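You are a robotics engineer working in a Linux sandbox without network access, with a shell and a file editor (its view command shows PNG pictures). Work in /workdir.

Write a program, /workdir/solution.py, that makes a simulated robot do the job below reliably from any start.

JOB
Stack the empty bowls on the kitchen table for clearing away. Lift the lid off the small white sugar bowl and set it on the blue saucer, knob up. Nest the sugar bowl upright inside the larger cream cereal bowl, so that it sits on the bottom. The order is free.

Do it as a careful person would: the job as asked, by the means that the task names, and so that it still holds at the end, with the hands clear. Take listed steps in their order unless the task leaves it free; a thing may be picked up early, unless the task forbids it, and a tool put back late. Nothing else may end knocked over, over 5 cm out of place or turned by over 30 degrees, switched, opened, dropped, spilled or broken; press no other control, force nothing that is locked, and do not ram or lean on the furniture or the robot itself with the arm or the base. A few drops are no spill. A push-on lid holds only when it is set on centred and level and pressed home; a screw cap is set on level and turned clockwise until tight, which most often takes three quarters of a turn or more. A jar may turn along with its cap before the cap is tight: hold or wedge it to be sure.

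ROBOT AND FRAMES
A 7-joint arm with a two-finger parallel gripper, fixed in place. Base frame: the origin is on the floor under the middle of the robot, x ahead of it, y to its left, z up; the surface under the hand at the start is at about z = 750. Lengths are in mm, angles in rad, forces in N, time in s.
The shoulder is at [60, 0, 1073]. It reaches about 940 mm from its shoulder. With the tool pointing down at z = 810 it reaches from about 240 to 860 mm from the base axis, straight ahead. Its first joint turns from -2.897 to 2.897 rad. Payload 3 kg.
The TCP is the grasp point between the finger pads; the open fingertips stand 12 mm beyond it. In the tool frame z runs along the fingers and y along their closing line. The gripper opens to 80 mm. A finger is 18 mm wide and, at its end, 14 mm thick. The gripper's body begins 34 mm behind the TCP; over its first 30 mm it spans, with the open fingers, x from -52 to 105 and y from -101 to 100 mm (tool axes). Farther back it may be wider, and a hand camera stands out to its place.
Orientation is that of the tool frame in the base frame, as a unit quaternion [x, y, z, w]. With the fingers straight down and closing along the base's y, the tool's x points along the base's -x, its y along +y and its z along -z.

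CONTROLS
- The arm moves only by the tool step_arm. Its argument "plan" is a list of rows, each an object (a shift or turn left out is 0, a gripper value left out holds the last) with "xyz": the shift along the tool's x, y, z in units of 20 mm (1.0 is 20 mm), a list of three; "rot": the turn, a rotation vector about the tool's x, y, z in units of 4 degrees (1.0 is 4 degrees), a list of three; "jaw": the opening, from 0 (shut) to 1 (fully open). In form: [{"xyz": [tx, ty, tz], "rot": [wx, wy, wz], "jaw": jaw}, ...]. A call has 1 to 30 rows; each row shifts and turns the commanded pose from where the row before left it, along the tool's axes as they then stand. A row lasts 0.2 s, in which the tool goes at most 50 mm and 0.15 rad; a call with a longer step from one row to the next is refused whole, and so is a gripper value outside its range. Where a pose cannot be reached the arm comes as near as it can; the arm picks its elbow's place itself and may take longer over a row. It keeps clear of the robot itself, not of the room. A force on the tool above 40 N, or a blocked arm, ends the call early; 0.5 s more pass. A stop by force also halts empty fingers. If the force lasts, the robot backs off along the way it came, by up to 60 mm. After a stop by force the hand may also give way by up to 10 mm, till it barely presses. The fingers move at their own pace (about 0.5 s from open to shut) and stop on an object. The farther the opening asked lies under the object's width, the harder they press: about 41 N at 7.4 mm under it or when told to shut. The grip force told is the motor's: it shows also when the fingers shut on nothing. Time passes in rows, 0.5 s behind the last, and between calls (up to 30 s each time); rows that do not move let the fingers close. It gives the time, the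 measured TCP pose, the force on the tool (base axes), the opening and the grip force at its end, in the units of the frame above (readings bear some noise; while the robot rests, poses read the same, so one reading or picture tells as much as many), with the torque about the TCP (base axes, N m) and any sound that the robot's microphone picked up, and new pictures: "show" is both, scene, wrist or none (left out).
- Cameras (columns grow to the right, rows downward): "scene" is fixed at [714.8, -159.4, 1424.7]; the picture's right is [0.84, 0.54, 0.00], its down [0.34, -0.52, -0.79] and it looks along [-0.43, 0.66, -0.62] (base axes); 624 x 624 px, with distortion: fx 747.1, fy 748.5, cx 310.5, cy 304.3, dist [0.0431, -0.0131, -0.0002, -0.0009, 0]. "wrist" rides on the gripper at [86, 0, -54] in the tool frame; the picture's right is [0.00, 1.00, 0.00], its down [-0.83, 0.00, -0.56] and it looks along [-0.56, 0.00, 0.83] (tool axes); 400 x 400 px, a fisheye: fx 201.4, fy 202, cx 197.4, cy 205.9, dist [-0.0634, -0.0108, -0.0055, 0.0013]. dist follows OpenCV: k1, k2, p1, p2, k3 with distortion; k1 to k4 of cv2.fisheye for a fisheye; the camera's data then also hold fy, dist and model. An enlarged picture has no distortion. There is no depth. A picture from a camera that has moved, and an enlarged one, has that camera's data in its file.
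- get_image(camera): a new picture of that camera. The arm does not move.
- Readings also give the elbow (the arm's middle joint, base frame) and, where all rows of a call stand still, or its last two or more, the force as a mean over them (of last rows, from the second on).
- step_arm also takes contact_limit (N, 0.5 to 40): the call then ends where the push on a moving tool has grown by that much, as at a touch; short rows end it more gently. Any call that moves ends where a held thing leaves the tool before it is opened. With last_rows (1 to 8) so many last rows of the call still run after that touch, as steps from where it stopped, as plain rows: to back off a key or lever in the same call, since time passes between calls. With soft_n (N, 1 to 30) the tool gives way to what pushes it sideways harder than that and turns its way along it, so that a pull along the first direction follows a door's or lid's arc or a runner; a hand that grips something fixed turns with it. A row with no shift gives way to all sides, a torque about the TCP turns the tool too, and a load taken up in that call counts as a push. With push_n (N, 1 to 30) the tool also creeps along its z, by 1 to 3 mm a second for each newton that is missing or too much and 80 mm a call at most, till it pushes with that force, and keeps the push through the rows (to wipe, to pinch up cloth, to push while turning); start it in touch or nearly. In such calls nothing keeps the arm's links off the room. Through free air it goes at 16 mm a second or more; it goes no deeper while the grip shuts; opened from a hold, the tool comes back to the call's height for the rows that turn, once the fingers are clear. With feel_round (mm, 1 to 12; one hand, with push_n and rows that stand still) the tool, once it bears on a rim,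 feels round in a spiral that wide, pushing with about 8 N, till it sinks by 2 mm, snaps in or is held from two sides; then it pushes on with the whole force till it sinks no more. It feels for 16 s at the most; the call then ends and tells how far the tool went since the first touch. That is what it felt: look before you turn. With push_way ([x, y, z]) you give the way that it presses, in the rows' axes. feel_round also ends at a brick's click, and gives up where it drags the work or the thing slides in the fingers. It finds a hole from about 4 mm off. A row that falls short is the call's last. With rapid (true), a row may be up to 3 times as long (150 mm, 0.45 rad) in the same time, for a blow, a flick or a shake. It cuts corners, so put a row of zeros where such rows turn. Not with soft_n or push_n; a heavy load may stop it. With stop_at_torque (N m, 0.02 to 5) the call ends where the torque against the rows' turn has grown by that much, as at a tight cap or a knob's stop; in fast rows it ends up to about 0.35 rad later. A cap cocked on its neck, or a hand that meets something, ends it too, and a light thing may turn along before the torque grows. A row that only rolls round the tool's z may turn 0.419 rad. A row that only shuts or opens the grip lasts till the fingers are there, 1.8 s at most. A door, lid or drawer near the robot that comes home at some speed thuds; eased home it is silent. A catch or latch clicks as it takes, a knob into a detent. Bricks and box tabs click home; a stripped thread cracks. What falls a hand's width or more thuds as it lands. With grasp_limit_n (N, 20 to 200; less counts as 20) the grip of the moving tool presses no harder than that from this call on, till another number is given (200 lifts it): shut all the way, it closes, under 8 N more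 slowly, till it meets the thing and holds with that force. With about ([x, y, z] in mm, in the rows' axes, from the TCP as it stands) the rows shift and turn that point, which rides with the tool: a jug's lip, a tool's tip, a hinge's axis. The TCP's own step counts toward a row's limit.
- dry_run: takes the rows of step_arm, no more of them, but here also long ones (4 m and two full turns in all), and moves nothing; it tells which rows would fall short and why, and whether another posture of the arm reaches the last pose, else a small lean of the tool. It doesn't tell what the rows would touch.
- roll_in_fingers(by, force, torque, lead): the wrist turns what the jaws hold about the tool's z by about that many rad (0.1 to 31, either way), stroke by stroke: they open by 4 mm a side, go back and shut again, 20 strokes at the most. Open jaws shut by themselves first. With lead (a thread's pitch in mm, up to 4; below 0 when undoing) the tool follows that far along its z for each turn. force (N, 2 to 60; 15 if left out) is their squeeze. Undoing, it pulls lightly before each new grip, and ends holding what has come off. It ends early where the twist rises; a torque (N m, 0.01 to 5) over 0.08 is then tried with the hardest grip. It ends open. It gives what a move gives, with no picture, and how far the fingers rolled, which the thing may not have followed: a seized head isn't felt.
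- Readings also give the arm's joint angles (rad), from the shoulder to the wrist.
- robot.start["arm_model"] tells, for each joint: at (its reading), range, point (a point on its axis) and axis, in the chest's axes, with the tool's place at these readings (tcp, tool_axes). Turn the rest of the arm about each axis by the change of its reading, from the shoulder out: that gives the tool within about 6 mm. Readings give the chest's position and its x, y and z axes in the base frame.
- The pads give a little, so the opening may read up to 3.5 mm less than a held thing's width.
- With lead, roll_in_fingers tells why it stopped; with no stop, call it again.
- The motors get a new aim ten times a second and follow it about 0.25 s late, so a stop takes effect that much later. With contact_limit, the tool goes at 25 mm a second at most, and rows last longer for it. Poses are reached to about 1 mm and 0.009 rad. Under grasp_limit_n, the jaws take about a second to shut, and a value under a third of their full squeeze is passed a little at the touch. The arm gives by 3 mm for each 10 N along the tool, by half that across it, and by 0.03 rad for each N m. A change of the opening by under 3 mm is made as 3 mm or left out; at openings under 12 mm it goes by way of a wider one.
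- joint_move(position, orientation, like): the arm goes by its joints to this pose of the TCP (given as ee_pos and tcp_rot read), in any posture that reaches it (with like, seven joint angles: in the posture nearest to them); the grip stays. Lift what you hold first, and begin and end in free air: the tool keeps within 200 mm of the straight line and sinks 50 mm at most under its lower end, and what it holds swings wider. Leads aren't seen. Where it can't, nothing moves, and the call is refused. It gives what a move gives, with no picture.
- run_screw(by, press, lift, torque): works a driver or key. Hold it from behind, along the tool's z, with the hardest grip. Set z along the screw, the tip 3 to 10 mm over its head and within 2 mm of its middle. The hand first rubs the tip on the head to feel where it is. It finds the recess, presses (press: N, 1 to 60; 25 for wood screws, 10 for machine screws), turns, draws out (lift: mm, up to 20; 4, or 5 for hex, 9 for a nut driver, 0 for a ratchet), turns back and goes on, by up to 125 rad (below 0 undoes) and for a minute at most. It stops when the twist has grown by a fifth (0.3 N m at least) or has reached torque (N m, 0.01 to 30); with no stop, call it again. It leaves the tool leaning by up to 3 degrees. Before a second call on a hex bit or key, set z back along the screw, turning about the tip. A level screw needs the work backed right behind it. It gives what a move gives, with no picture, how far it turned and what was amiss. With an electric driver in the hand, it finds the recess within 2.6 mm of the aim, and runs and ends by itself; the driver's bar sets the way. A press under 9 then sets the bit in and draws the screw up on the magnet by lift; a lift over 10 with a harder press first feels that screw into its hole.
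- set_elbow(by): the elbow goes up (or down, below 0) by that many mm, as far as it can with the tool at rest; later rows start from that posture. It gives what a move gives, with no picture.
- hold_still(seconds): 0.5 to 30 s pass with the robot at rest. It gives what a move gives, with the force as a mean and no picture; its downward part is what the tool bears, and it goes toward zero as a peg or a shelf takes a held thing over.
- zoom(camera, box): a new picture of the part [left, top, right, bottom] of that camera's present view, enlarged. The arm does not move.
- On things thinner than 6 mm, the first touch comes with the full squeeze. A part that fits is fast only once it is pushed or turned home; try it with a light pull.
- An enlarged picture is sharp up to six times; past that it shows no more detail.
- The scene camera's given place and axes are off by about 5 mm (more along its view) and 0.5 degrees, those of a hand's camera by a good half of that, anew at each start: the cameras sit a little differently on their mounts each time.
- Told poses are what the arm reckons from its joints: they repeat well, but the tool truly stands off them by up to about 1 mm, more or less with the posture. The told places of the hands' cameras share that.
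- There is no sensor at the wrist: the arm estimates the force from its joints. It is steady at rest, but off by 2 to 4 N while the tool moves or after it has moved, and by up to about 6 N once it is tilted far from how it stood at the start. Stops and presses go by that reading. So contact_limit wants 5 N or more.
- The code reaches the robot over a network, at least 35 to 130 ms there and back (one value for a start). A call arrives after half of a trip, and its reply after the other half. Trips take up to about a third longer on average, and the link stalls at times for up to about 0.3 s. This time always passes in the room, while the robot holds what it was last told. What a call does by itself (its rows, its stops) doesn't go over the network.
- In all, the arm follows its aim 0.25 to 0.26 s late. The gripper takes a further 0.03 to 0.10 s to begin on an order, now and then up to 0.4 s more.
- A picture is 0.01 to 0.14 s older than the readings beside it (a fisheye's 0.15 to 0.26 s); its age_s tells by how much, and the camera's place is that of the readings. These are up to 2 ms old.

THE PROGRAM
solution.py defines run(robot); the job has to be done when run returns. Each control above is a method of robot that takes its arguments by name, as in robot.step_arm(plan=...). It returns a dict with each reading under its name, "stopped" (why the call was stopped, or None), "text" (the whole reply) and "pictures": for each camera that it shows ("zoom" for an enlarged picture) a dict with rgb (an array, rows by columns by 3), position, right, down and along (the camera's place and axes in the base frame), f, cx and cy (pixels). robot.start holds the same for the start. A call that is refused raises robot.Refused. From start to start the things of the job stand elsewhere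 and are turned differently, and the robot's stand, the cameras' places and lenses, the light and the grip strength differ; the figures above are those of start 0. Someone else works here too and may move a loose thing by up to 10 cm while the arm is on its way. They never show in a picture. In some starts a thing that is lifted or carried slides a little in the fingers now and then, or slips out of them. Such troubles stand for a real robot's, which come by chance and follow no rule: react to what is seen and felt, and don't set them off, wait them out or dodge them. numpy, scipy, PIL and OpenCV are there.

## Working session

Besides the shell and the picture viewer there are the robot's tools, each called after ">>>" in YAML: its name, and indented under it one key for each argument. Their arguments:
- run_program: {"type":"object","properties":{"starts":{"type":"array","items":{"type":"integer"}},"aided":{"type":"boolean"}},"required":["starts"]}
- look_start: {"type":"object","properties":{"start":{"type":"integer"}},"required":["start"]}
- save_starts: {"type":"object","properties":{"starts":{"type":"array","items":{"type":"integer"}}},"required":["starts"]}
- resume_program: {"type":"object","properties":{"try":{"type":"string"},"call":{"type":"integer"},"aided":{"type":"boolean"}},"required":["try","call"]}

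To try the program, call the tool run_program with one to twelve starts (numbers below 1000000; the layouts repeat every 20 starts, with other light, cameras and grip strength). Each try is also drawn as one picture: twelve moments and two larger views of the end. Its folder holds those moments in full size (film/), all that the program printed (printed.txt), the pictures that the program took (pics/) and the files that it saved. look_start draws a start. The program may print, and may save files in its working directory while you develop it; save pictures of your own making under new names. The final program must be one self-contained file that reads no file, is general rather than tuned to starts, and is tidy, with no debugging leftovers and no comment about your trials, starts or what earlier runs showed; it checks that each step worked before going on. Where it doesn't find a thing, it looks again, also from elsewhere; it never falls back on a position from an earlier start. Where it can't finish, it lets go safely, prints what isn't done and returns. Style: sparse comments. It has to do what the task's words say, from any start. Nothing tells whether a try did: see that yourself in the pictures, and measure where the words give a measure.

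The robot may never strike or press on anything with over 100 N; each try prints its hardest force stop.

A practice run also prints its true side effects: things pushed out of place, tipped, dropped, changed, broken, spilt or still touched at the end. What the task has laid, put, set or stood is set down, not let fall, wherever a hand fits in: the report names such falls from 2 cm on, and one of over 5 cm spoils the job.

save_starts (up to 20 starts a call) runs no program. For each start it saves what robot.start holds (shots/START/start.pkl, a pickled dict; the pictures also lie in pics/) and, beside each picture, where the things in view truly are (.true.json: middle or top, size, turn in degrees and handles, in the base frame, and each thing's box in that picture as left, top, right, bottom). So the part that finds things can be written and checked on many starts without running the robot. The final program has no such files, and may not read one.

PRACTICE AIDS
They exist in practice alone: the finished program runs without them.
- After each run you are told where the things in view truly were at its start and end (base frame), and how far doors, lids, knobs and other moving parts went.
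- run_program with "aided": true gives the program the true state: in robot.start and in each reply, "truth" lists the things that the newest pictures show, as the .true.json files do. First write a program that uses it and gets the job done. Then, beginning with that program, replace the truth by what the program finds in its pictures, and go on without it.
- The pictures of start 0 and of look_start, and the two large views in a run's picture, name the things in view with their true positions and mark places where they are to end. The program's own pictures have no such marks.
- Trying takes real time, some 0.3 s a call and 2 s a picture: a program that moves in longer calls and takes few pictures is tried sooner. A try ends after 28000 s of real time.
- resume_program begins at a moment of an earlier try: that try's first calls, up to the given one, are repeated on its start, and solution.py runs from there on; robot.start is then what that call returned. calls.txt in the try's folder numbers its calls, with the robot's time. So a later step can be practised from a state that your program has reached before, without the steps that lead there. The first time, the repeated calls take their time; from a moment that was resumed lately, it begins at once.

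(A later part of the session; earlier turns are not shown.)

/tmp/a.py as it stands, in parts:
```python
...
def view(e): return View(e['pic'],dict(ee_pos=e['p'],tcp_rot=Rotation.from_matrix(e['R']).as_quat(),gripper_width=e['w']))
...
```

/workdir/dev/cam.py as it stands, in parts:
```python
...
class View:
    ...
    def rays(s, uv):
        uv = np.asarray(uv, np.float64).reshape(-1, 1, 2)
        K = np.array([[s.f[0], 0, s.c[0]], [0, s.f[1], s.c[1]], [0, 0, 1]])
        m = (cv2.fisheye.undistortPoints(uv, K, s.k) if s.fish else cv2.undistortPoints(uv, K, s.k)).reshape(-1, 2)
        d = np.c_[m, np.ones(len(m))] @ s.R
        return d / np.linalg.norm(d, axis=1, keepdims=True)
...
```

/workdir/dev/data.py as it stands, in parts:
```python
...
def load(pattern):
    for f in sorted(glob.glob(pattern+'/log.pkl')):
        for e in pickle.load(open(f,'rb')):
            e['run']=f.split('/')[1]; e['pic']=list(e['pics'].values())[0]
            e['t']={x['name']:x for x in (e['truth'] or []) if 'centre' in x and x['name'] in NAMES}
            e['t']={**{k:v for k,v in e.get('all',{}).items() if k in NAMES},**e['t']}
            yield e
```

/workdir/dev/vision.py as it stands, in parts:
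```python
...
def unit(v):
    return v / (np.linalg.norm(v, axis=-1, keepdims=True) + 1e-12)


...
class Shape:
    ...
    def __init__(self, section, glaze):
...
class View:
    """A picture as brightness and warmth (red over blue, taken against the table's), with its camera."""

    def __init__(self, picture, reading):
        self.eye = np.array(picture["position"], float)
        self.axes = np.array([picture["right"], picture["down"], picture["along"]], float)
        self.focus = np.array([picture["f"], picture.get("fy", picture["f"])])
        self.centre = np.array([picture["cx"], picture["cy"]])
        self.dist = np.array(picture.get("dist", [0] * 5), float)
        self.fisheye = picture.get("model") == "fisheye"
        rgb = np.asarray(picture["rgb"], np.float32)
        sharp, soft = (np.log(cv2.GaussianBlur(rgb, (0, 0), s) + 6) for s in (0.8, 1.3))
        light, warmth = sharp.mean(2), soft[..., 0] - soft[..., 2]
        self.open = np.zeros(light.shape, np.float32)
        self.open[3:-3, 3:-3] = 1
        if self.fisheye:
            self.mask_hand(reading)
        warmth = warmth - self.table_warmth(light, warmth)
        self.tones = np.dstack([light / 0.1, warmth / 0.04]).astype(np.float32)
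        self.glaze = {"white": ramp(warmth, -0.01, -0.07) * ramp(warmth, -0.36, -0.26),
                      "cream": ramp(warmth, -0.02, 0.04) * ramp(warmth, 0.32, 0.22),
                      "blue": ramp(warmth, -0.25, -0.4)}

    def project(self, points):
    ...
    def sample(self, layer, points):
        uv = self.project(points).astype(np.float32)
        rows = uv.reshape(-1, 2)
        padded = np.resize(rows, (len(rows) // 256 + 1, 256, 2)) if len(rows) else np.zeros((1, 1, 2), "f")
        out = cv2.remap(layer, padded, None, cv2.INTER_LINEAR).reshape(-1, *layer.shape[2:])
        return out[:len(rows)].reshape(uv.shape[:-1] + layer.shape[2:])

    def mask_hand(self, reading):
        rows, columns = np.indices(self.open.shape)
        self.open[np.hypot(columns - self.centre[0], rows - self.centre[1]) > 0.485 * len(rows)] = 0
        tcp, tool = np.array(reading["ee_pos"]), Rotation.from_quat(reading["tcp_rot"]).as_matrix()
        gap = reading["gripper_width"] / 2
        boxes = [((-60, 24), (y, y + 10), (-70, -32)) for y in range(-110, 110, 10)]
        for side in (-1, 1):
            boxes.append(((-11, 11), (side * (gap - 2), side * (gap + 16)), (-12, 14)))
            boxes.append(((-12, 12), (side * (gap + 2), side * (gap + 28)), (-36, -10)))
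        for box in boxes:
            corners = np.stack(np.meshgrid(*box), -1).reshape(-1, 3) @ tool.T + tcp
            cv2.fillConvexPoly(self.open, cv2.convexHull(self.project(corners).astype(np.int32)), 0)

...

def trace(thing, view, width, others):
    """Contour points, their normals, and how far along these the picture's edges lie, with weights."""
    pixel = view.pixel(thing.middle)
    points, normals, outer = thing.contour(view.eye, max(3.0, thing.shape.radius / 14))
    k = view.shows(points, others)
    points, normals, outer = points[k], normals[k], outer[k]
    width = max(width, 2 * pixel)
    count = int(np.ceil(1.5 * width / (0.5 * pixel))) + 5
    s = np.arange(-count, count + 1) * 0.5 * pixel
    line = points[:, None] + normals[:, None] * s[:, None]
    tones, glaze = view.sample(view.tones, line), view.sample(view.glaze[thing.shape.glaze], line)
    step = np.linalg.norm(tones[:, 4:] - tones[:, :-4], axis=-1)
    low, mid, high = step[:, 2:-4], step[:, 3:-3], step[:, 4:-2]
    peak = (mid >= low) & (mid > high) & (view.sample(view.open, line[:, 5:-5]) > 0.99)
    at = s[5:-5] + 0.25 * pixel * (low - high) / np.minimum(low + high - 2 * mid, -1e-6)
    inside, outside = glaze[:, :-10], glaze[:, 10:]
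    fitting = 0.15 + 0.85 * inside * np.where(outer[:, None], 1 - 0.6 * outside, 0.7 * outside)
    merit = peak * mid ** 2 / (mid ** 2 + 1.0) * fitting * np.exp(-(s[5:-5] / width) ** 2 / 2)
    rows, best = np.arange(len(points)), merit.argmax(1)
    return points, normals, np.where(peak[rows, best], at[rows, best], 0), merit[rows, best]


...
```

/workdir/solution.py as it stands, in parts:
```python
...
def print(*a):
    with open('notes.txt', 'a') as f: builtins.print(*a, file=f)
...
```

View /tmp/m.png

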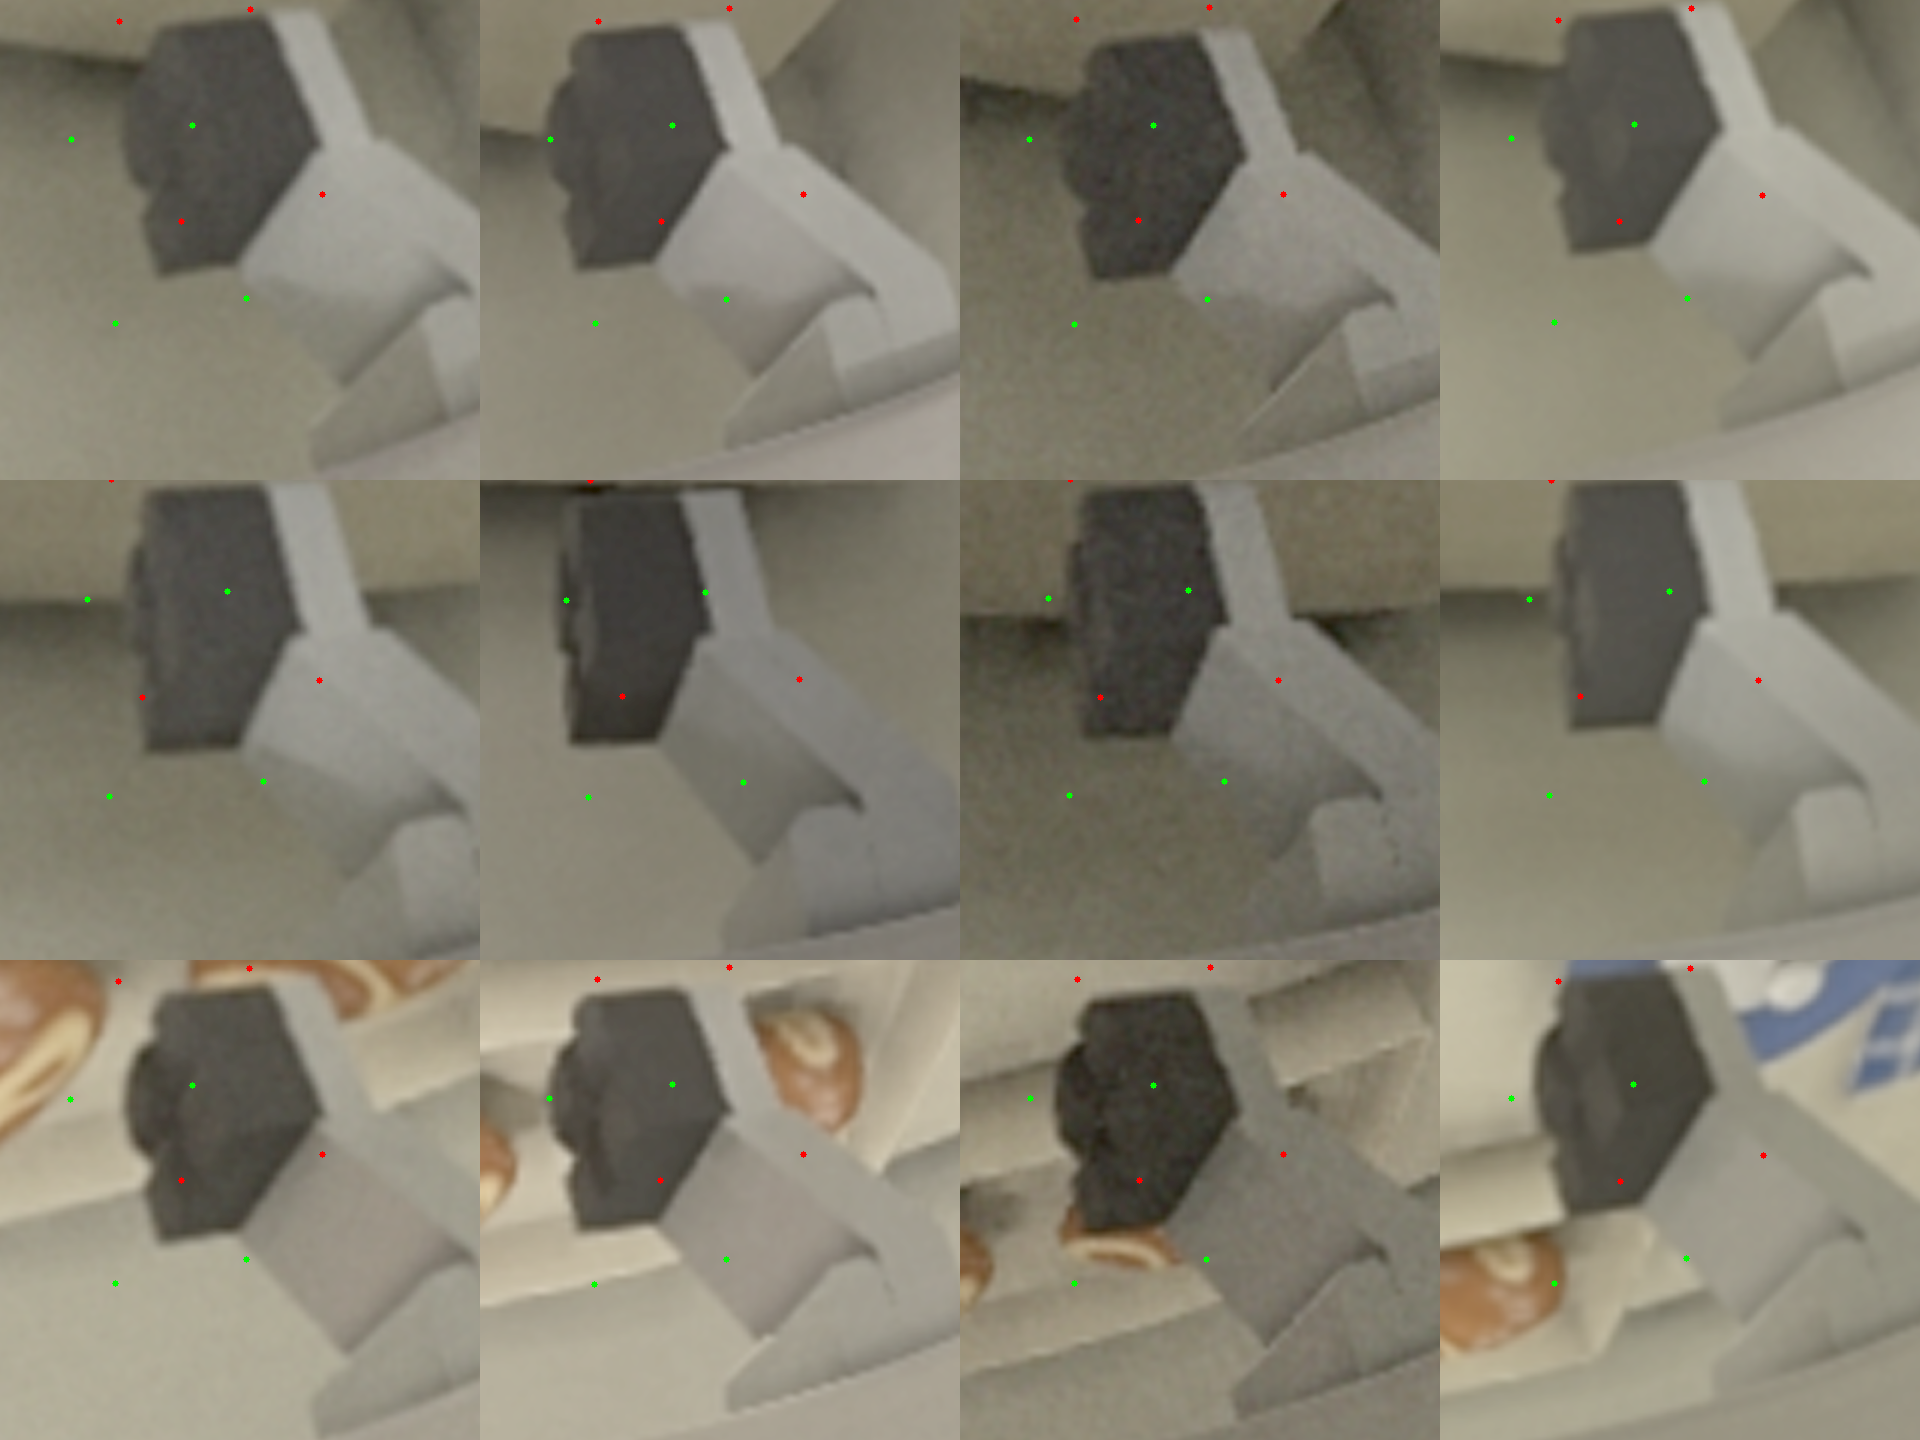

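```bash
cd /workdir; python3 - <<'EOF'
s=open('dev/vision.py').read()
s=s.replace('''    def __init__(self, picture, reading):
        self.eye = np.array(picture["position"], float)
''','''    def __init__(self, picture, reading, mount=(0, 0, 0)):
        self.tcp, self.tool = np.array(reading["ee_pos"]), Rotation.from_quat(reading["tcp_rot"]).as_matrix()
        self.gap = reading["gripper_width"] / 2
        self.eye = np.array(picture["position"], float) + self.tool @ mount
''').replace("self.mask_hand(reading)","self.mask_hand()").replace("def mask_hand(self, reading):","def mask_hand(self):")
s=s.replace('''        tcp, tool = np.array(reading["ee_pos"]), Rotation.from_quat(reading["tcp_rot"]).as_matrix()
        gap = reading["gripper_width"] / 2
''','''        gap = self.gap
''').replace("@ tool.T + tcp","@ self.tool.T + self.tcp")
s=s.replace('''def trace(thing''','''PAD_OUTLINE = np.array([[8, 0, 11], [8, 9, 11], [9, 10, -5], [-8, 10, -6], [-8, 0, -6]])


def mount_error(view):
    """Where the hand camera really sits, against its given place, from the black pads' outlines."""
    t = np.linspace(0.15, 0.85, 7)[:, None, None]
    points, normals = [], []
    for side in (-1, 1):
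        pad = (PAD_OUTLINE + [0, view.gap, 0]) * [1, side, 1] @ view.tool.T + view.tcp
        along = pad[:-1] + t * np.diff(pad, axis=0)
        out = unit(np.cross(np.diff(pad, axis=0), view.eye - along))
        points.append(along.reshape(-1, 3))
        normals.append((out * np.sign(np.sum(out * (along - pad.mean(0)), -1, keepdims=True))).reshape(-1, 3))
    points, normals = np.vstack(points), np.vstack(normals)
    light, best = np.exp(0.1 * view.tones[..., 0]), np.zeros(3)
    for step, count, reach in ((1.0, 10, 1.2), (0.2, 7, 0.5)):
        s = step * np.arange(-count, count + 1)
        shifts = best + np.stack(np.meshgrid(s, s, s), -1).reshape(-1, 3)
        spots = points - (shifts @ view.tool.T)[:, None]
        inside, outside = (view.sample(light, spots + d * normals) for d in (-reach, reach))
        contrast = np.tanh(2 * (outside - inside) / (outside + inside)).mean(1)
        best = shifts[contrast.argmax()]
    return best, float(contrast.max())


def trace(thing''')
open('dev/vision.py','w').write(s)
EOF
cat > /tmp/t3.py <<'EOF'
import sys; sys.path.insert(0,'dev')
import vision; from vision import *; from data import load; import cam, pickle
np.set_printoptions(precision=1,suppress=True,floatmode='fixed',sign=' ')
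def rd(e): return dict(ee_pos=e['p'],tcp_rot=Rotation.from_matrix(e['R']).as_quat(),gripper_width=e['w'])
E=[e for e in load('runs/00[45]*') if e['tag'] in('survey','liddone','done','survey2')]
e=[e for e in E if e['run']=='004_start21' and e['tag']=='survey'][0]
v=View(e['pic'],rd(e)); c=v.project(e['p']+e['R']@[0,e['w']/2+10,-8])
uv=(np.array([(95,35),(205,25),(248,150),(178,260),(97,268)])-240)/6+c
d=cam.View(e['pic']).rays(uv)@e['R']; o=(v.eye-e['p'])@e['R']; X=np.array([8,8,9,-8,-8])
P=o+d*((X-o[0])/d[:,0])[:,None]-[0,e['w']/2,0]; print(P)
for it in range(2):
    vision.PAD_OUTLINE=P; M={}
    for e in E: M.setdefault(e['run'],[]).append(np.r_[mount_error(View(e['pic'],rd(e)))])
    m=np.mean([np.median(a,0) for a in M.values()],0); print('mean',m)
    P=P-m[:3]*[1,0,1]-np.array([0,0,0])
print(P)
for k,a in M.items(): a=np.array(a); print(k,np.median(a[:,:3],0),np.ptp(a[:,:3],axis=0),np.round(a[:,3]*100))
pickle.dump({k:np.median(a,0)[:3] for k,a in M.items()},open('/tmp/mounts.pkl','wb'))
EOF
python3 /tmp/t3.py
```

```text
[[ 8.0 -2.2 11.4]
 [ 8.0  9.2 11.4]
 [ 9.0  8.2 -4.1]
 [-8.0  7.5 -4.7]
 [-8.0 -0.9 -4.2]]
mean [-0.3  0.1  1.3  0.5]
mean [-0.0  0.1  0.0  0.5]
[[ 8.3 -2.2 10.0]
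 [ 8.3  9.2 10.0]
 [ 9.3  8.2 -5.4]
 [-7.7  7.5 -6.0]
 [-7.7 -0.9 -5.5]]
004_start20 [-7.0 -1.8  4.5] [ 0.6  0.6  0.8] [ 51.0  48.0  50.0  52.0]
004_start21 [-1.1  1.1 -0.7] [ 0.6  0.6  0.4] [ 52.0  52.0  50.0  56.0]
004_start22 [ 0.4 -0.2 -0.8] [ 1.0  1.0  1.0] [ 51.0  46.0  50.0  53.0]
004_start23 [-1.7 -1.0  1.0] [ 0.4  1.0  0.8] [ 54.0  49.0  54.0  59.0]
004_start24 [ 1.4  1.8 -2.2] [ 1.0  0.2  0.8] [ 51.0  52.0  51.0]
004_start25 [-0.6 -1.5  1.2] [ 0.4  0.6  0.4] [ 50.0  45.0  50.0  51.0]
004_start26 [-2.4 -1.2 -0.3] [ 1.0  0.6  0.6] [ 50.0  48.0  50.0  50.0]
004_start27 [-3.5  0.4  4.8] [ 0.6  0.4  0.2] [ 53.0  50.0  52.0  57.0]
004_start28 [ 0.7  0.4 -0.5] [ 0.6  0.6  0.8] [ 45.0  43.0  46.0  44.0]
004_start29 [ 0.4  0.5 -0.8] [ 0.6  0.8  0.2] [ 57.0  50.0  57.0  60.0]
004_start30 [ 4.0  0.8 -1.1] [ 0.8  1.0  0.6] [ 50.0  47.0  50.0  52.0]
004_start31 [ 1.2  4.0 -0.1] [ 1.2  0.4  1.0] [ 47.0  48.0  47.0  47.0]
005_start32 [-1.6  2.2 -1.8] [ 0.2  0.4  0.4] [ 51.0  49.0  50.0]
005_start33 [-1.2  1.7 -0.2] [ 0.6  0.6  0.8] [ 55.0  50.0  54.0  57.0]
005_start34 [ 0.3 -3.3 -1.3] [ 0.2  0.6  0.4] [ 43.0  45.0  43.0  46.0]
005_start35 [ 4.7 -2.3 -2.3] [ 0.6  0.6  0.4] [ 45.0  46.0  45.0  48.0]
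005_start36 [ 2.3  0.4  1.4] [ 0.4  1.2  0.6] [ 46.0  45.0  45.0  46.0]
005_start37 [ 2.1 -1.8 -2.0] [ 0.6  0.4  0.6] [ 53.0  50.0  54.0  56.0]
005_start38 [-0.6  0.0  3.7] [ 0.2  0.0  0.8] [ 48.0  46.0  47.0  48.0]
005_start39 [-0.8 -0.5  1.7] [ 1.0  0.6  1.0] [ 55.0  52.0  54.0  57.0]
005_start40 [-2.2  1.1 -1.0] [ 0.2  0.8  1.2] [ 45.0  44.0  46.0  47.0]
005_start41 [ 2.7 -0.7 -1.6] [ 0.4  0.6  0.8] [ 54.0  52.0  54.0  58.0]
005_start42 [ 0.5  1.4  2.5] [ 0.8  0.4  0.4] [ 51.0  48.0  51.0  52.0]
005_start43 [ 1.7  0.0 -4.1] [ 0.2  0.6  0.6] [ 53.0  48.0  54.0  55.0]
```

```bash
cd /workdir; ls; ls dev runs | head -80; cat dev/vision.py
```

```text
dev
pics
runs
shots
solution.py
start0
dev:
aided.py
base.py
cam.py
data.py
mont.py
shape.py
vision.py

runs:
002_start0
003_start0
004_start20
004_start21
004_start22
004_start23
004_start24
004_start25
004_start26
004_start27
004_start28
004_start29
004_start30
004_start31
005_start32
005_start33
005_start34
005_start35
005_start36
005_start37
005_start38
005_start39
005_start40
005_start41
005_start42
005_start43
"""Set the sugar bowl's lid on the saucer and nest the sugar bowl in the cereal bowl."""
from dataclasses import dataclass, replace

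import cv2
import numpy as np
from scipy.spatial.transform import Rotation

TABLE = 750.0
UP = np.array([0.0, 0.0, 1.0])
SHOULDER = np.array([60.0, 0.0, 1073.0])


# ---------------------------------------------------------------- geometry

def unit(v):
    return v / (np.linalg.norm(v, axis=-1, keepdims=True) + 1e-12)


def flat(v):
    return v * [1, 1, 0]


def apart(a, b):
    return float(np.linalg.norm(flat(a - b)))


def turn(axis, degrees):
    return Rotation.from_rotvec(unit(axis) * np.radians(degrees)).as_matrix()


def angle(a, b):
    return float(np.degrees(np.arccos(np.clip(unit(a) @ unit(b), -1, 1))))


def ring(count):
    a = np.linspace(0, 2 * np.pi, count, endpoint=False)
    return np.c_[np.cos(a), np.sin(a), np.zeros(count)]


def grid(centre, half, step):
    s = np.arange(-half, half + 1e-6, step)
    return centre + np.stack(np.meshgrid(s, s, [0.0]), -1).reshape(-1, 3)


def ramp(x, zero, one):
    return np.clip((x - zero) / (one - zero), 0, 1)


class Shape:
    """A turned piece of crockery, given by its half section (radius, height) and its glaze."""

    def __init__(self, section, glaze):
        p = np.array(section, float)
        self.glaze = glaze
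        self.radius, self.height = p.max(0)
        self.ends = np.stack([p[:-1], p[1:]], 1)
        along = unit(np.diff(p, axis=0))
        self.normals = np.c_[along[:, 1], -along[:, 0]]
        solid = np.zeros((2 * int(self.height) + 8, 2 * int(self.radius) + 8), np.uint8)
        cv2.fillPoly(solid, [np.rint((p + [0, 1]) * 32).astype(np.int32)], 1, shift=4)
        self.solid = cv2.erode(solid, np.ones((3, 3), np.uint8)) > 0
        area = np.cumsum(np.linalg.norm(np.diff(p, axis=0), axis=1) * self.ends[..., 0].mean(1))
        at = np.interp(np.linspace(0, area[-1], 202)[1:-1], np.r_[0, area], np.arange(len(p)))
        k, around = at.astype(int), ring(233)[np.arange(200) * 89 % 233]
        self.skin = self.sweep(p[k] + (at - k)[:, None] * (p[k + 1] - p[k]), around)
        self.skin_normals = self.sweep(self.normals[k], around)

    @staticmethod
    def sweep(rz, around):
        return rz[..., :1] * around + rz[..., 1:] * UP

    def crossed(self, points, eye):
        """Whether the line of sight meets the solid in front of each point, and whether behind it."""
        way = unit(eye - points)
        middle = np.sum((UP * self.height / 2 - points) * way, 1, keepdims=True)
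        s = middle + np.arange(-1.2 * self.radius, 1.2 * self.radius, 2.0)
        q = points[:, None] + way[:, None] * s[..., None]
        i = np.clip(np.rint(2 * q[..., 2] + 2), 0, self.solid.shape[0] - 1).astype(int)
        j = np.minimum(np.rint(2 * np.hypot(q[..., 0], q[..., 1])), self.solid.shape[1] - 1).astype(int)
        hit = self.solid[i, j]
        return (hit & (s > 0)).any(1), (hit & (s < 0)).any(1)

    def contour(self, eye, gap):
        """Visible points where the surface turns away from the eye, with their normals."""
        around = ring(int(2 * np.pi * self.radius / gap))
        corner = self.sweep(self.ends[1:, :1], around)
        before = self.sweep(self.normals[:-1, None], around)
        after = self.sweep(self.normals[1:, None], around)
        a, b = np.sum(before * (eye - corner), -1), np.sum(after * (eye - corner), -1)
        k = a * b < 0
        points = [corner[k]]
        normals = [unit(before[k] * np.abs(b[k])[:, None] + after[k] * np.abs(a[k])[:, None])]
        distance, bearing = np.hypot(eye[0], eye[1]), np.arctan2(eye[1], eye[0])
        for (p, q), n in zip(self.ends, self.normals):
            c = n @ (p - [0, eye[2]])
            if abs(c) < abs(n[0]) * distance:
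                count = max(1, round(np.linalg.norm(q - p) / gap))
                rz = p + (np.arange(count)[:, None] + 0.5) / count * (q - p)
                for side in bearing + np.array([-1, 1]) * np.arccos(c / (n[0] * distance)):
                    out = np.array([np.cos(side), np.sin(side), 0])
                    points.append(self.sweep(rz, out))
                    normals.append(self.sweep(np.tile(n, (count, 1)), out))
        points, normals = np.vstack(points), np.vstack(normals)
        k = np.unique(np.rint(points / gap) @ [1, 1e3, 1e6], return_index=True)[1]
        points, normals = points[k], normals[k]
        hidden, inner = self.crossed(points + 0.5 * normals, eye)
        return points[~hidden], normals[~hidden], ~inner[~hidden]


BOWL_SIDE = [(0, 0), (29, 0), (29, 5), (33, 9), (39, 16), (43, 24), (44.5, 31), (43.7, 38), (41, 47),
             (37.5, 57), (37.3, 59.5), (38.6, 61.5), (38.6, 63.5)]
LID_TOP = [(38.5, 7), (39, 9), (37, 10.5), (25, 15), (12, 18), (6, 19), (5, 24), (8, 26.5), (9.6, 30),
           (9.2, 33), (6.5, 35.5), (0, 36)]
LID_SEAT, SAUCER_FLOOR, CEREAL_FLOOR = 58.0, 6.0, 8.0
BOWL = Shape(BOWL_SIDE + [(37.5, 65), (35, 65), (34, 63), (34, 57), (37.5, 47), (41, 31), (36, 17),
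                          (27, 7), (0, 6)], "white")
LID = Shape([(0, 8), (30, 8), (30, 0), (33, 0), (33, 7)] + LID_TOP, "white")
LIDDED = Shape(BOWL_SIDE + [(r, z + LID_SEAT) for r, z in LID_TOP], "white")
SAUCER = Shape([(0, 0), (35, 0), (36, 4), (55, 9), (74, 17), (75, 19), (73.5, 20), (55, 12.5), (34, 7.5),
                (0, 6)], "blue")
CEREAL = Shape([(0, 0), (36, 0), (36, 6), (50, 15), (62, 30), (70, 48), (74.5, 66), (73.5, 68), (72, 68),
                (71, 66), (66, 48), (58, 31), (47, 17), (33, 8), (0, 8)], "cream")


@dataclass(frozen=True)
class Thing:
    shape: Shape
    foot: np.ndarray
    axis: np.ndarray
    score: float = 0.0

    @property
    def frame(self):
        x = unit(np.cross([0, 1, 0] if abs(self.axis[1]) < 0.9 else [1, 0, 0], self.axis))
        return np.stack([x, np.cross(self.axis, x), self.axis], 1)

    @property
    def middle(self):
        return self.at(self.shape.height / 2)

    @property
    def tilt(self):
        return angle(self.axis, UP)

    def at(self, height):
        return self.foot + height * self.axis

    def local(self, points):
        return (points - self.foot) @ self.frame

    def moved(self, rotation, shift):
        return replace(self, foot=rotation @ self.foot + shift, axis=rotation @ self.axis)

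    def hides(self, points, eye):
        return self.shape.crossed(self.local(points), self.local(eye))[0]

    def contour(self, eye, gap):
        points, normals, outer = self.shape.contour(self.local(eye), gap)
        return points @ self.frame.T + self.foot, normals @ self.frame.T, outer

    def face(self, eye):
        """Surface points that the eye sees squarely."""
        skin, normals, eye = self.shape.skin, self.shape.skin_normals, self.local(eye)
        k = np.sum(normals * unit(eye - skin), 1) > 0.3
        skin = skin[k][~self.shape.crossed(skin[k] + normals[k], eye)[0]]
        return skin @ self.frame.T + self.foot


# ------------------------------------------------------------------ vision

class View:
    """A picture as brightness and warmth (red over blue, taken against the table's), with its camera."""

    def __init__(self, picture, reading, mount=(0, 0, 0)):
        self.tcp, self.tool = np.array(reading["ee_pos"]), Rotation.from_quat(reading["tcp_rot"]).as_matrix()
        self.gap = reading["gripper_width"] / 2
        self.eye = np.array(picture["position"], float) + self.tool @ mount
        self.axes = np.array([picture["right"], picture["down"], picture["along"]], float)
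        self.focus = np.array([picture["f"], picture.get("fy", picture["f"])])
        self.centre = np.array([picture["cx"], picture["cy"]])
        self.dist = np.array(picture.get("dist", [0] * 5), float)
        self.fisheye = picture.get("model") == "fisheye"
        rgb = np.asarray(picture["rgb"], np.float32)
        sharp, soft = (np.log(cv2.GaussianBlur(rgb, (0, 0), s) + 6) for s in (0.8, 1.3))
        light, warmth = sharp.mean(2), soft[..., 0] - soft[..., 2]
        self.open = np.zeros(light.shape, np.float32)
        self.open[3:-3, 3:-3] = 1
        if self.fisheye:
            self.mask_hand()
        warmth = warmth - self.table_warmth(light, warmth)
        self.tones = np.dstack([light / 0.1, warmth / 0.04]).astype(np.float32)
        self.glaze = {"white": ramp(warmth, -0.01, -0.07) * ramp(warmth, -0.36, -0.26),
                      "cream": ramp(warmth, -0.02, 0.04) * ramp(warmth, 0.32, 0.22),
                      "blue": ramp(warmth, -0.25, -0.4)}

    def project(self, points):
        q, k = (points - self.eye) @ self.axes.T, self.dist
        if self.fisheye:
            r = np.hypot(q[..., 0], q[..., 1]) + 1e-9
            t = np.minimum(np.arctan2(r, q[..., 2]), 1.5)
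            scale = t * np.polyval([*k[::-1], 1], t * t) / r
        else:
            depth = np.maximum(q[..., 2], 1)
            r2 = np.minimum((q[..., 0] ** 2 + q[..., 1] ** 2) / depth ** 2, 2)
            scale = np.polyval([k[4], k[1], k[0], 1], r2) / depth
        return q[..., :2] * scale[..., None] * self.focus + self.centre

    def sample(self, layer, points):
        uv = self.project(points).astype(np.float32)
        rows = uv.reshape(-1, 2)
        padded = np.resize(rows, (len(rows) // 256 + 1, 256, 2)) if len(rows) else np.zeros((1, 1, 2), "f")
        out = cv2.remap(layer, padded, None, cv2.INTER_LINEAR).reshape(-1, *layer.shape[2:])
        return out[:len(rows)].reshape(uv.shape[:-1] + layer.shape[2:])

    def mask_hand(self):
        rows, columns = np.indices(self.open.shape)
        self.open[np.hypot(columns - self.centre[0], rows - self.centre[1]) > 0.485 * len(rows)] = 0
        gap = self.gap
        boxes = [((-60, 24), (y, y + 10), (-70, -32)) for y in range(-110, 110, 10)]
        for side in (-1, 1):
            boxes.append(((-11, 11), (side * (gap - 2), side * (gap + 16)), (-12, 14)))
            boxes.append(((-12, 12), (side * (gap + 2), side * (gap + 28)), (-36, -10)))
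        for box in boxes:
            corners = np.stack(np.meshgrid(*box), -1).reshape(-1, 3) @ self.tool.T + self.tcp
            cv2.fillConvexPoly(self.open, cv2.convexHull(self.project(corners).astype(np.int32)), 0)

    def table_warmth(self, light, warmth):
        top = grid(np.array([400, 0, TABLE]), 800, 15)
        reach = np.hypot(top[:, 0], top[:, 1])
        top = top[(reach > 300) & (reach < 850) & (top[:, 0] > -100)]
        top = top[self.sample(self.open, top) > 0.99]
        if len(top) < 20:
            return float(np.median(warmth[self.open > 0]))
        tones = self.sample(np.dstack([light, warmth]), top)
        tones = tones[tones[:, 0] >= np.median(tones[:, 0])]
        mode = np.median(tones, 0)
        for _ in range(5):
            weight = np.exp(-np.sum(((tones - mode) / [0.3, 0.04]) ** 2, 1) / 2) + 1e-12
            mode = weight @ tones / weight.sum()
        return float(mode[1])

    def shows(self, points, others=()):
        seen = self.sample(self.open, points) > 0.99
        for other in others:
            seen &= ~other.hides(points, self.eye)
        return seen

    def pixel(self, point):
        """The size of a pixel at that point, in mm."""
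        return float(np.linalg.norm(point - self.eye) / self.focus[0])

    def edge(self, points, normals, reach):
        """How clearly an edge crosses these normals within reach of the points (0 to 1)."""
        along = np.cross(normals, unit(points - self.eye))
        a, b = (np.linalg.norm(self.sample(self.tones, points + reach * d)
                               - self.sample(self.tones, points - reach * d), axis=-1)
                for d in (normals, along))
        return np.maximum(a - b, 0) / (a + b + 0.7)


PAD_OUTLINE = np.array([[8, 0, 11], [8, 9, 11], [9, 10, -5], [-8, 10, -6], [-8, 0, -6]])


def mount_error(view):
    """Where the hand camera really sits, against its given place, from the black pads' outlines."""
    t = np.linspace(0.15, 0.85, 7)[:, None, None]
    points, normals = [], []
    for side in (-1, 1):
        pad = (PAD_OUTLINE + [0, view.gap, 0]) * [1, side, 1] @ view.tool.T + view.tcp
        along = pad[:-1] + t * np.diff(pad, axis=0)
        out = unit(np.cross(np.diff(pad, axis=0), view.eye - along))
        points.append(along.reshape(-1, 3))
        normals.append((out * np.sign(np.sum(out * (along - pad.mean(0)), -1, keepdims=True))).reshape(-1, 3))
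    points, normals = np.vstack(points), np.vstack(normals)
    light, best = np.exp(0.1 * view.tones[..., 0]), np.zeros(3)
    for step, count, reach in ((1.0, 10, 1.2), (0.2, 7, 0.5)):
        s = step * np.arange(-count, count + 1)
        shifts = best + np.stack(np.meshgrid(s, s, s), -1).reshape(-1, 3)
        spots = points - (shifts @ view.tool.T)[:, None]
        inside, outside = (view.sample(light, spots + d * normals) for d in (-reach, reach))
        contrast = np.tanh(2 * (outside - inside) / (outside + inside)).mean(1)
        best = shifts[contrast.argmax()]
    return best, float(contrast.max())


def trace(thing, view, width, others):
    """Contour points, their normals, and how far along these the picture's edges lie, with weights."""
    pixel = view.pixel(thing.middle)
    points, normals, outer = thing.contour(view.eye, max(3.0, thing.shape.radius / 14))
    k = view.shows(points, others)
    points, normals, outer = points[k], normals[k], outer[k]
    width = max(width, 2 * pixel)
    count = int(np.ceil(1.5 * width / (0.5 * pixel))) + 5
    s = np.arange(-count, count + 1) * 0.5 * pixel
    line = points[:, None] + normals[:, None] * s[:, None]
    tones, glaze = view.sample(view.tones, line), view.sample(view.glaze[thing.shape.glaze], line)
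    step = np.linalg.norm(tones[:, 4:] - tones[:, :-4], axis=-1)
    low, mid, high = step[:, 2:-4], step[:, 3:-3], step[:, 4:-2]
    peak = (mid >= low) & (mid > high) & (view.sample(view.open, line[:, 5:-5]) > 0.99)
    at = s[5:-5] + 0.25 * pixel * (low - high) / np.minimum(low + high - 2 * mid, -1e-6)
    inside, outside = glaze[:, :-10], glaze[:, 10:]
    fitting = 0.15 + 0.85 * inside * np.where(outer[:, None], 1 - 0.6 * outside, 0.7 * outside)
    merit = peak * mid ** 2 / (mid ** 2 + 1.0) * fitting * np.exp(-(s[5:-5] / width) ** 2 / 2)
    rows, best = np.arange(len(points)), merit.argmax(1)
    return points, normals, np.where(peak[rows, best], at[rows, best], 0), merit[rows, best]


def judge(thing, view, others=()):
    """How well the picture bears out the thing's outline and glaze (0 to 1)."""
    points, normals, outer = thing.contour(view.eye, 3.0)
    k, face = view.shows(points, others), thing.face(view.eye)
    face = face[view.shows(face, others)]
    if k.sum() < 12 or len(face) < 3:
        return 0.0
    edge = view.edge(points[k], normals[k], max(1.3, 1.6 * view.pixel(thing.middle)))
    outline = np.average(ramp(edge, 0.05, 0.4), weights=np.where(outer[k], 1, 0.6))
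    glaze = view.sample(view.glaze[thing.shape.glaze], face).mean()
    return float(outline * ramp(glaze, 0.1, 0.7) * ramp(k.mean(), 0.1, 0.45))


def fit(thing, views, others=(), loose=(50, 1, 0.3), widths=(8, 6, 4, 3, 2, 1.5, 1.5)):
    """Draw a thing onto the edges in the views; loose is its leeway sideways, in height and in tilt."""
    stiff = np.diag(1 / np.array([loose[0], loose[0], loose[1], *[np.radians(loose[2])] * 3]) ** 2)
    gone = np.zeros(6)
    for width in widths:
        traces = [trace(thing, view, width, others) for view in views]
        points, normals, offset, merit = (np.concatenate(part) for part in zip(*traces))
        if len(points) < 10:
            return replace(thing, score=0.0)
        slope = np.c_[normals, np.cross(points - thing.middle, normals)]
        change = np.zeros(6)
        for _ in range(4):
            weight = 0.3 * merit / (1 + ((offset - slope @ change) / (0.4 * width)) ** 2)
            change = np.linalg.solve(slope.T * weight @ slope + stiff, slope.T * weight @ offset - stiff @ gone)
        gone += change
        rotation = Rotation.from_rotvec(change[3:]).as_matrix()
        thing = thing.moved(rotation, thing.middle + change[:3] - rotation @ thing.middle)
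    return replace(thing, score=float(np.mean([judge(thing, view, others) for view in views])))


def search(pattern, view, half, others=(), count=3):
    """The likeliest places for the pattern, shifted sideways by up to half, best first."""
    glaze, found = view.glaze[pattern.shape.glaze], []
    tiles = int(np.ceil(half / 50))
    for tile in grid(np.zeros(3), 50 * (tiles - 1), 100):
        thing = pattern.moved(np.eye(3), tile)
        if apart(thing.foot, SHOULDER) > 1020:
            continue
        shifts, face = grid(np.zeros(3), 47.5, 5), thing.face(view.eye)[::2]
        spots = face + shifts[:, None]
        seen = view.sample(view.open, spots)
        share = (view.sample(glaze, spots) * seen).sum(1) / np.maximum(seen.sum(1), 0.4 * len(face) + 1e-6)
        shifts, share = shifts[share > 0.35], share[share > 0.35]
        if not len(shifts):
            continue
        points, normals, outer = thing.contour(view.eye, thing.shape.radius / 7)
        spots, reach = points + shifts[:, None], max(4.0, 2 * view.pixel(thing.middle))
        seen = view.sample(view.open, spots)
        drop = view.sample(glaze, spots - reach * normals) - view.sample(glaze, spots + reach * normals)
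        edge = (view.edge(spots, normals, reach) + 0.3 * drop * outer) * seen
        score = edge.sum(1) / np.maximum(seen.sum(1), 0.6 * len(points)) * ramp(share, 0.1, 0.7)
        found += [replace(thing, foot=thing.foot + shifts[k], score=score[k]) for k in np.argsort(-score)[:8]]
    return distinct(found, 15)[:count]


def distinct(things, spacing):
    kept = []
    for thing in sorted(things, key=lambda t: -t.score):
        if all(apart(thing.middle, other.middle) > spacing for other in kept):
            kept.append(thing)
    return kept
```

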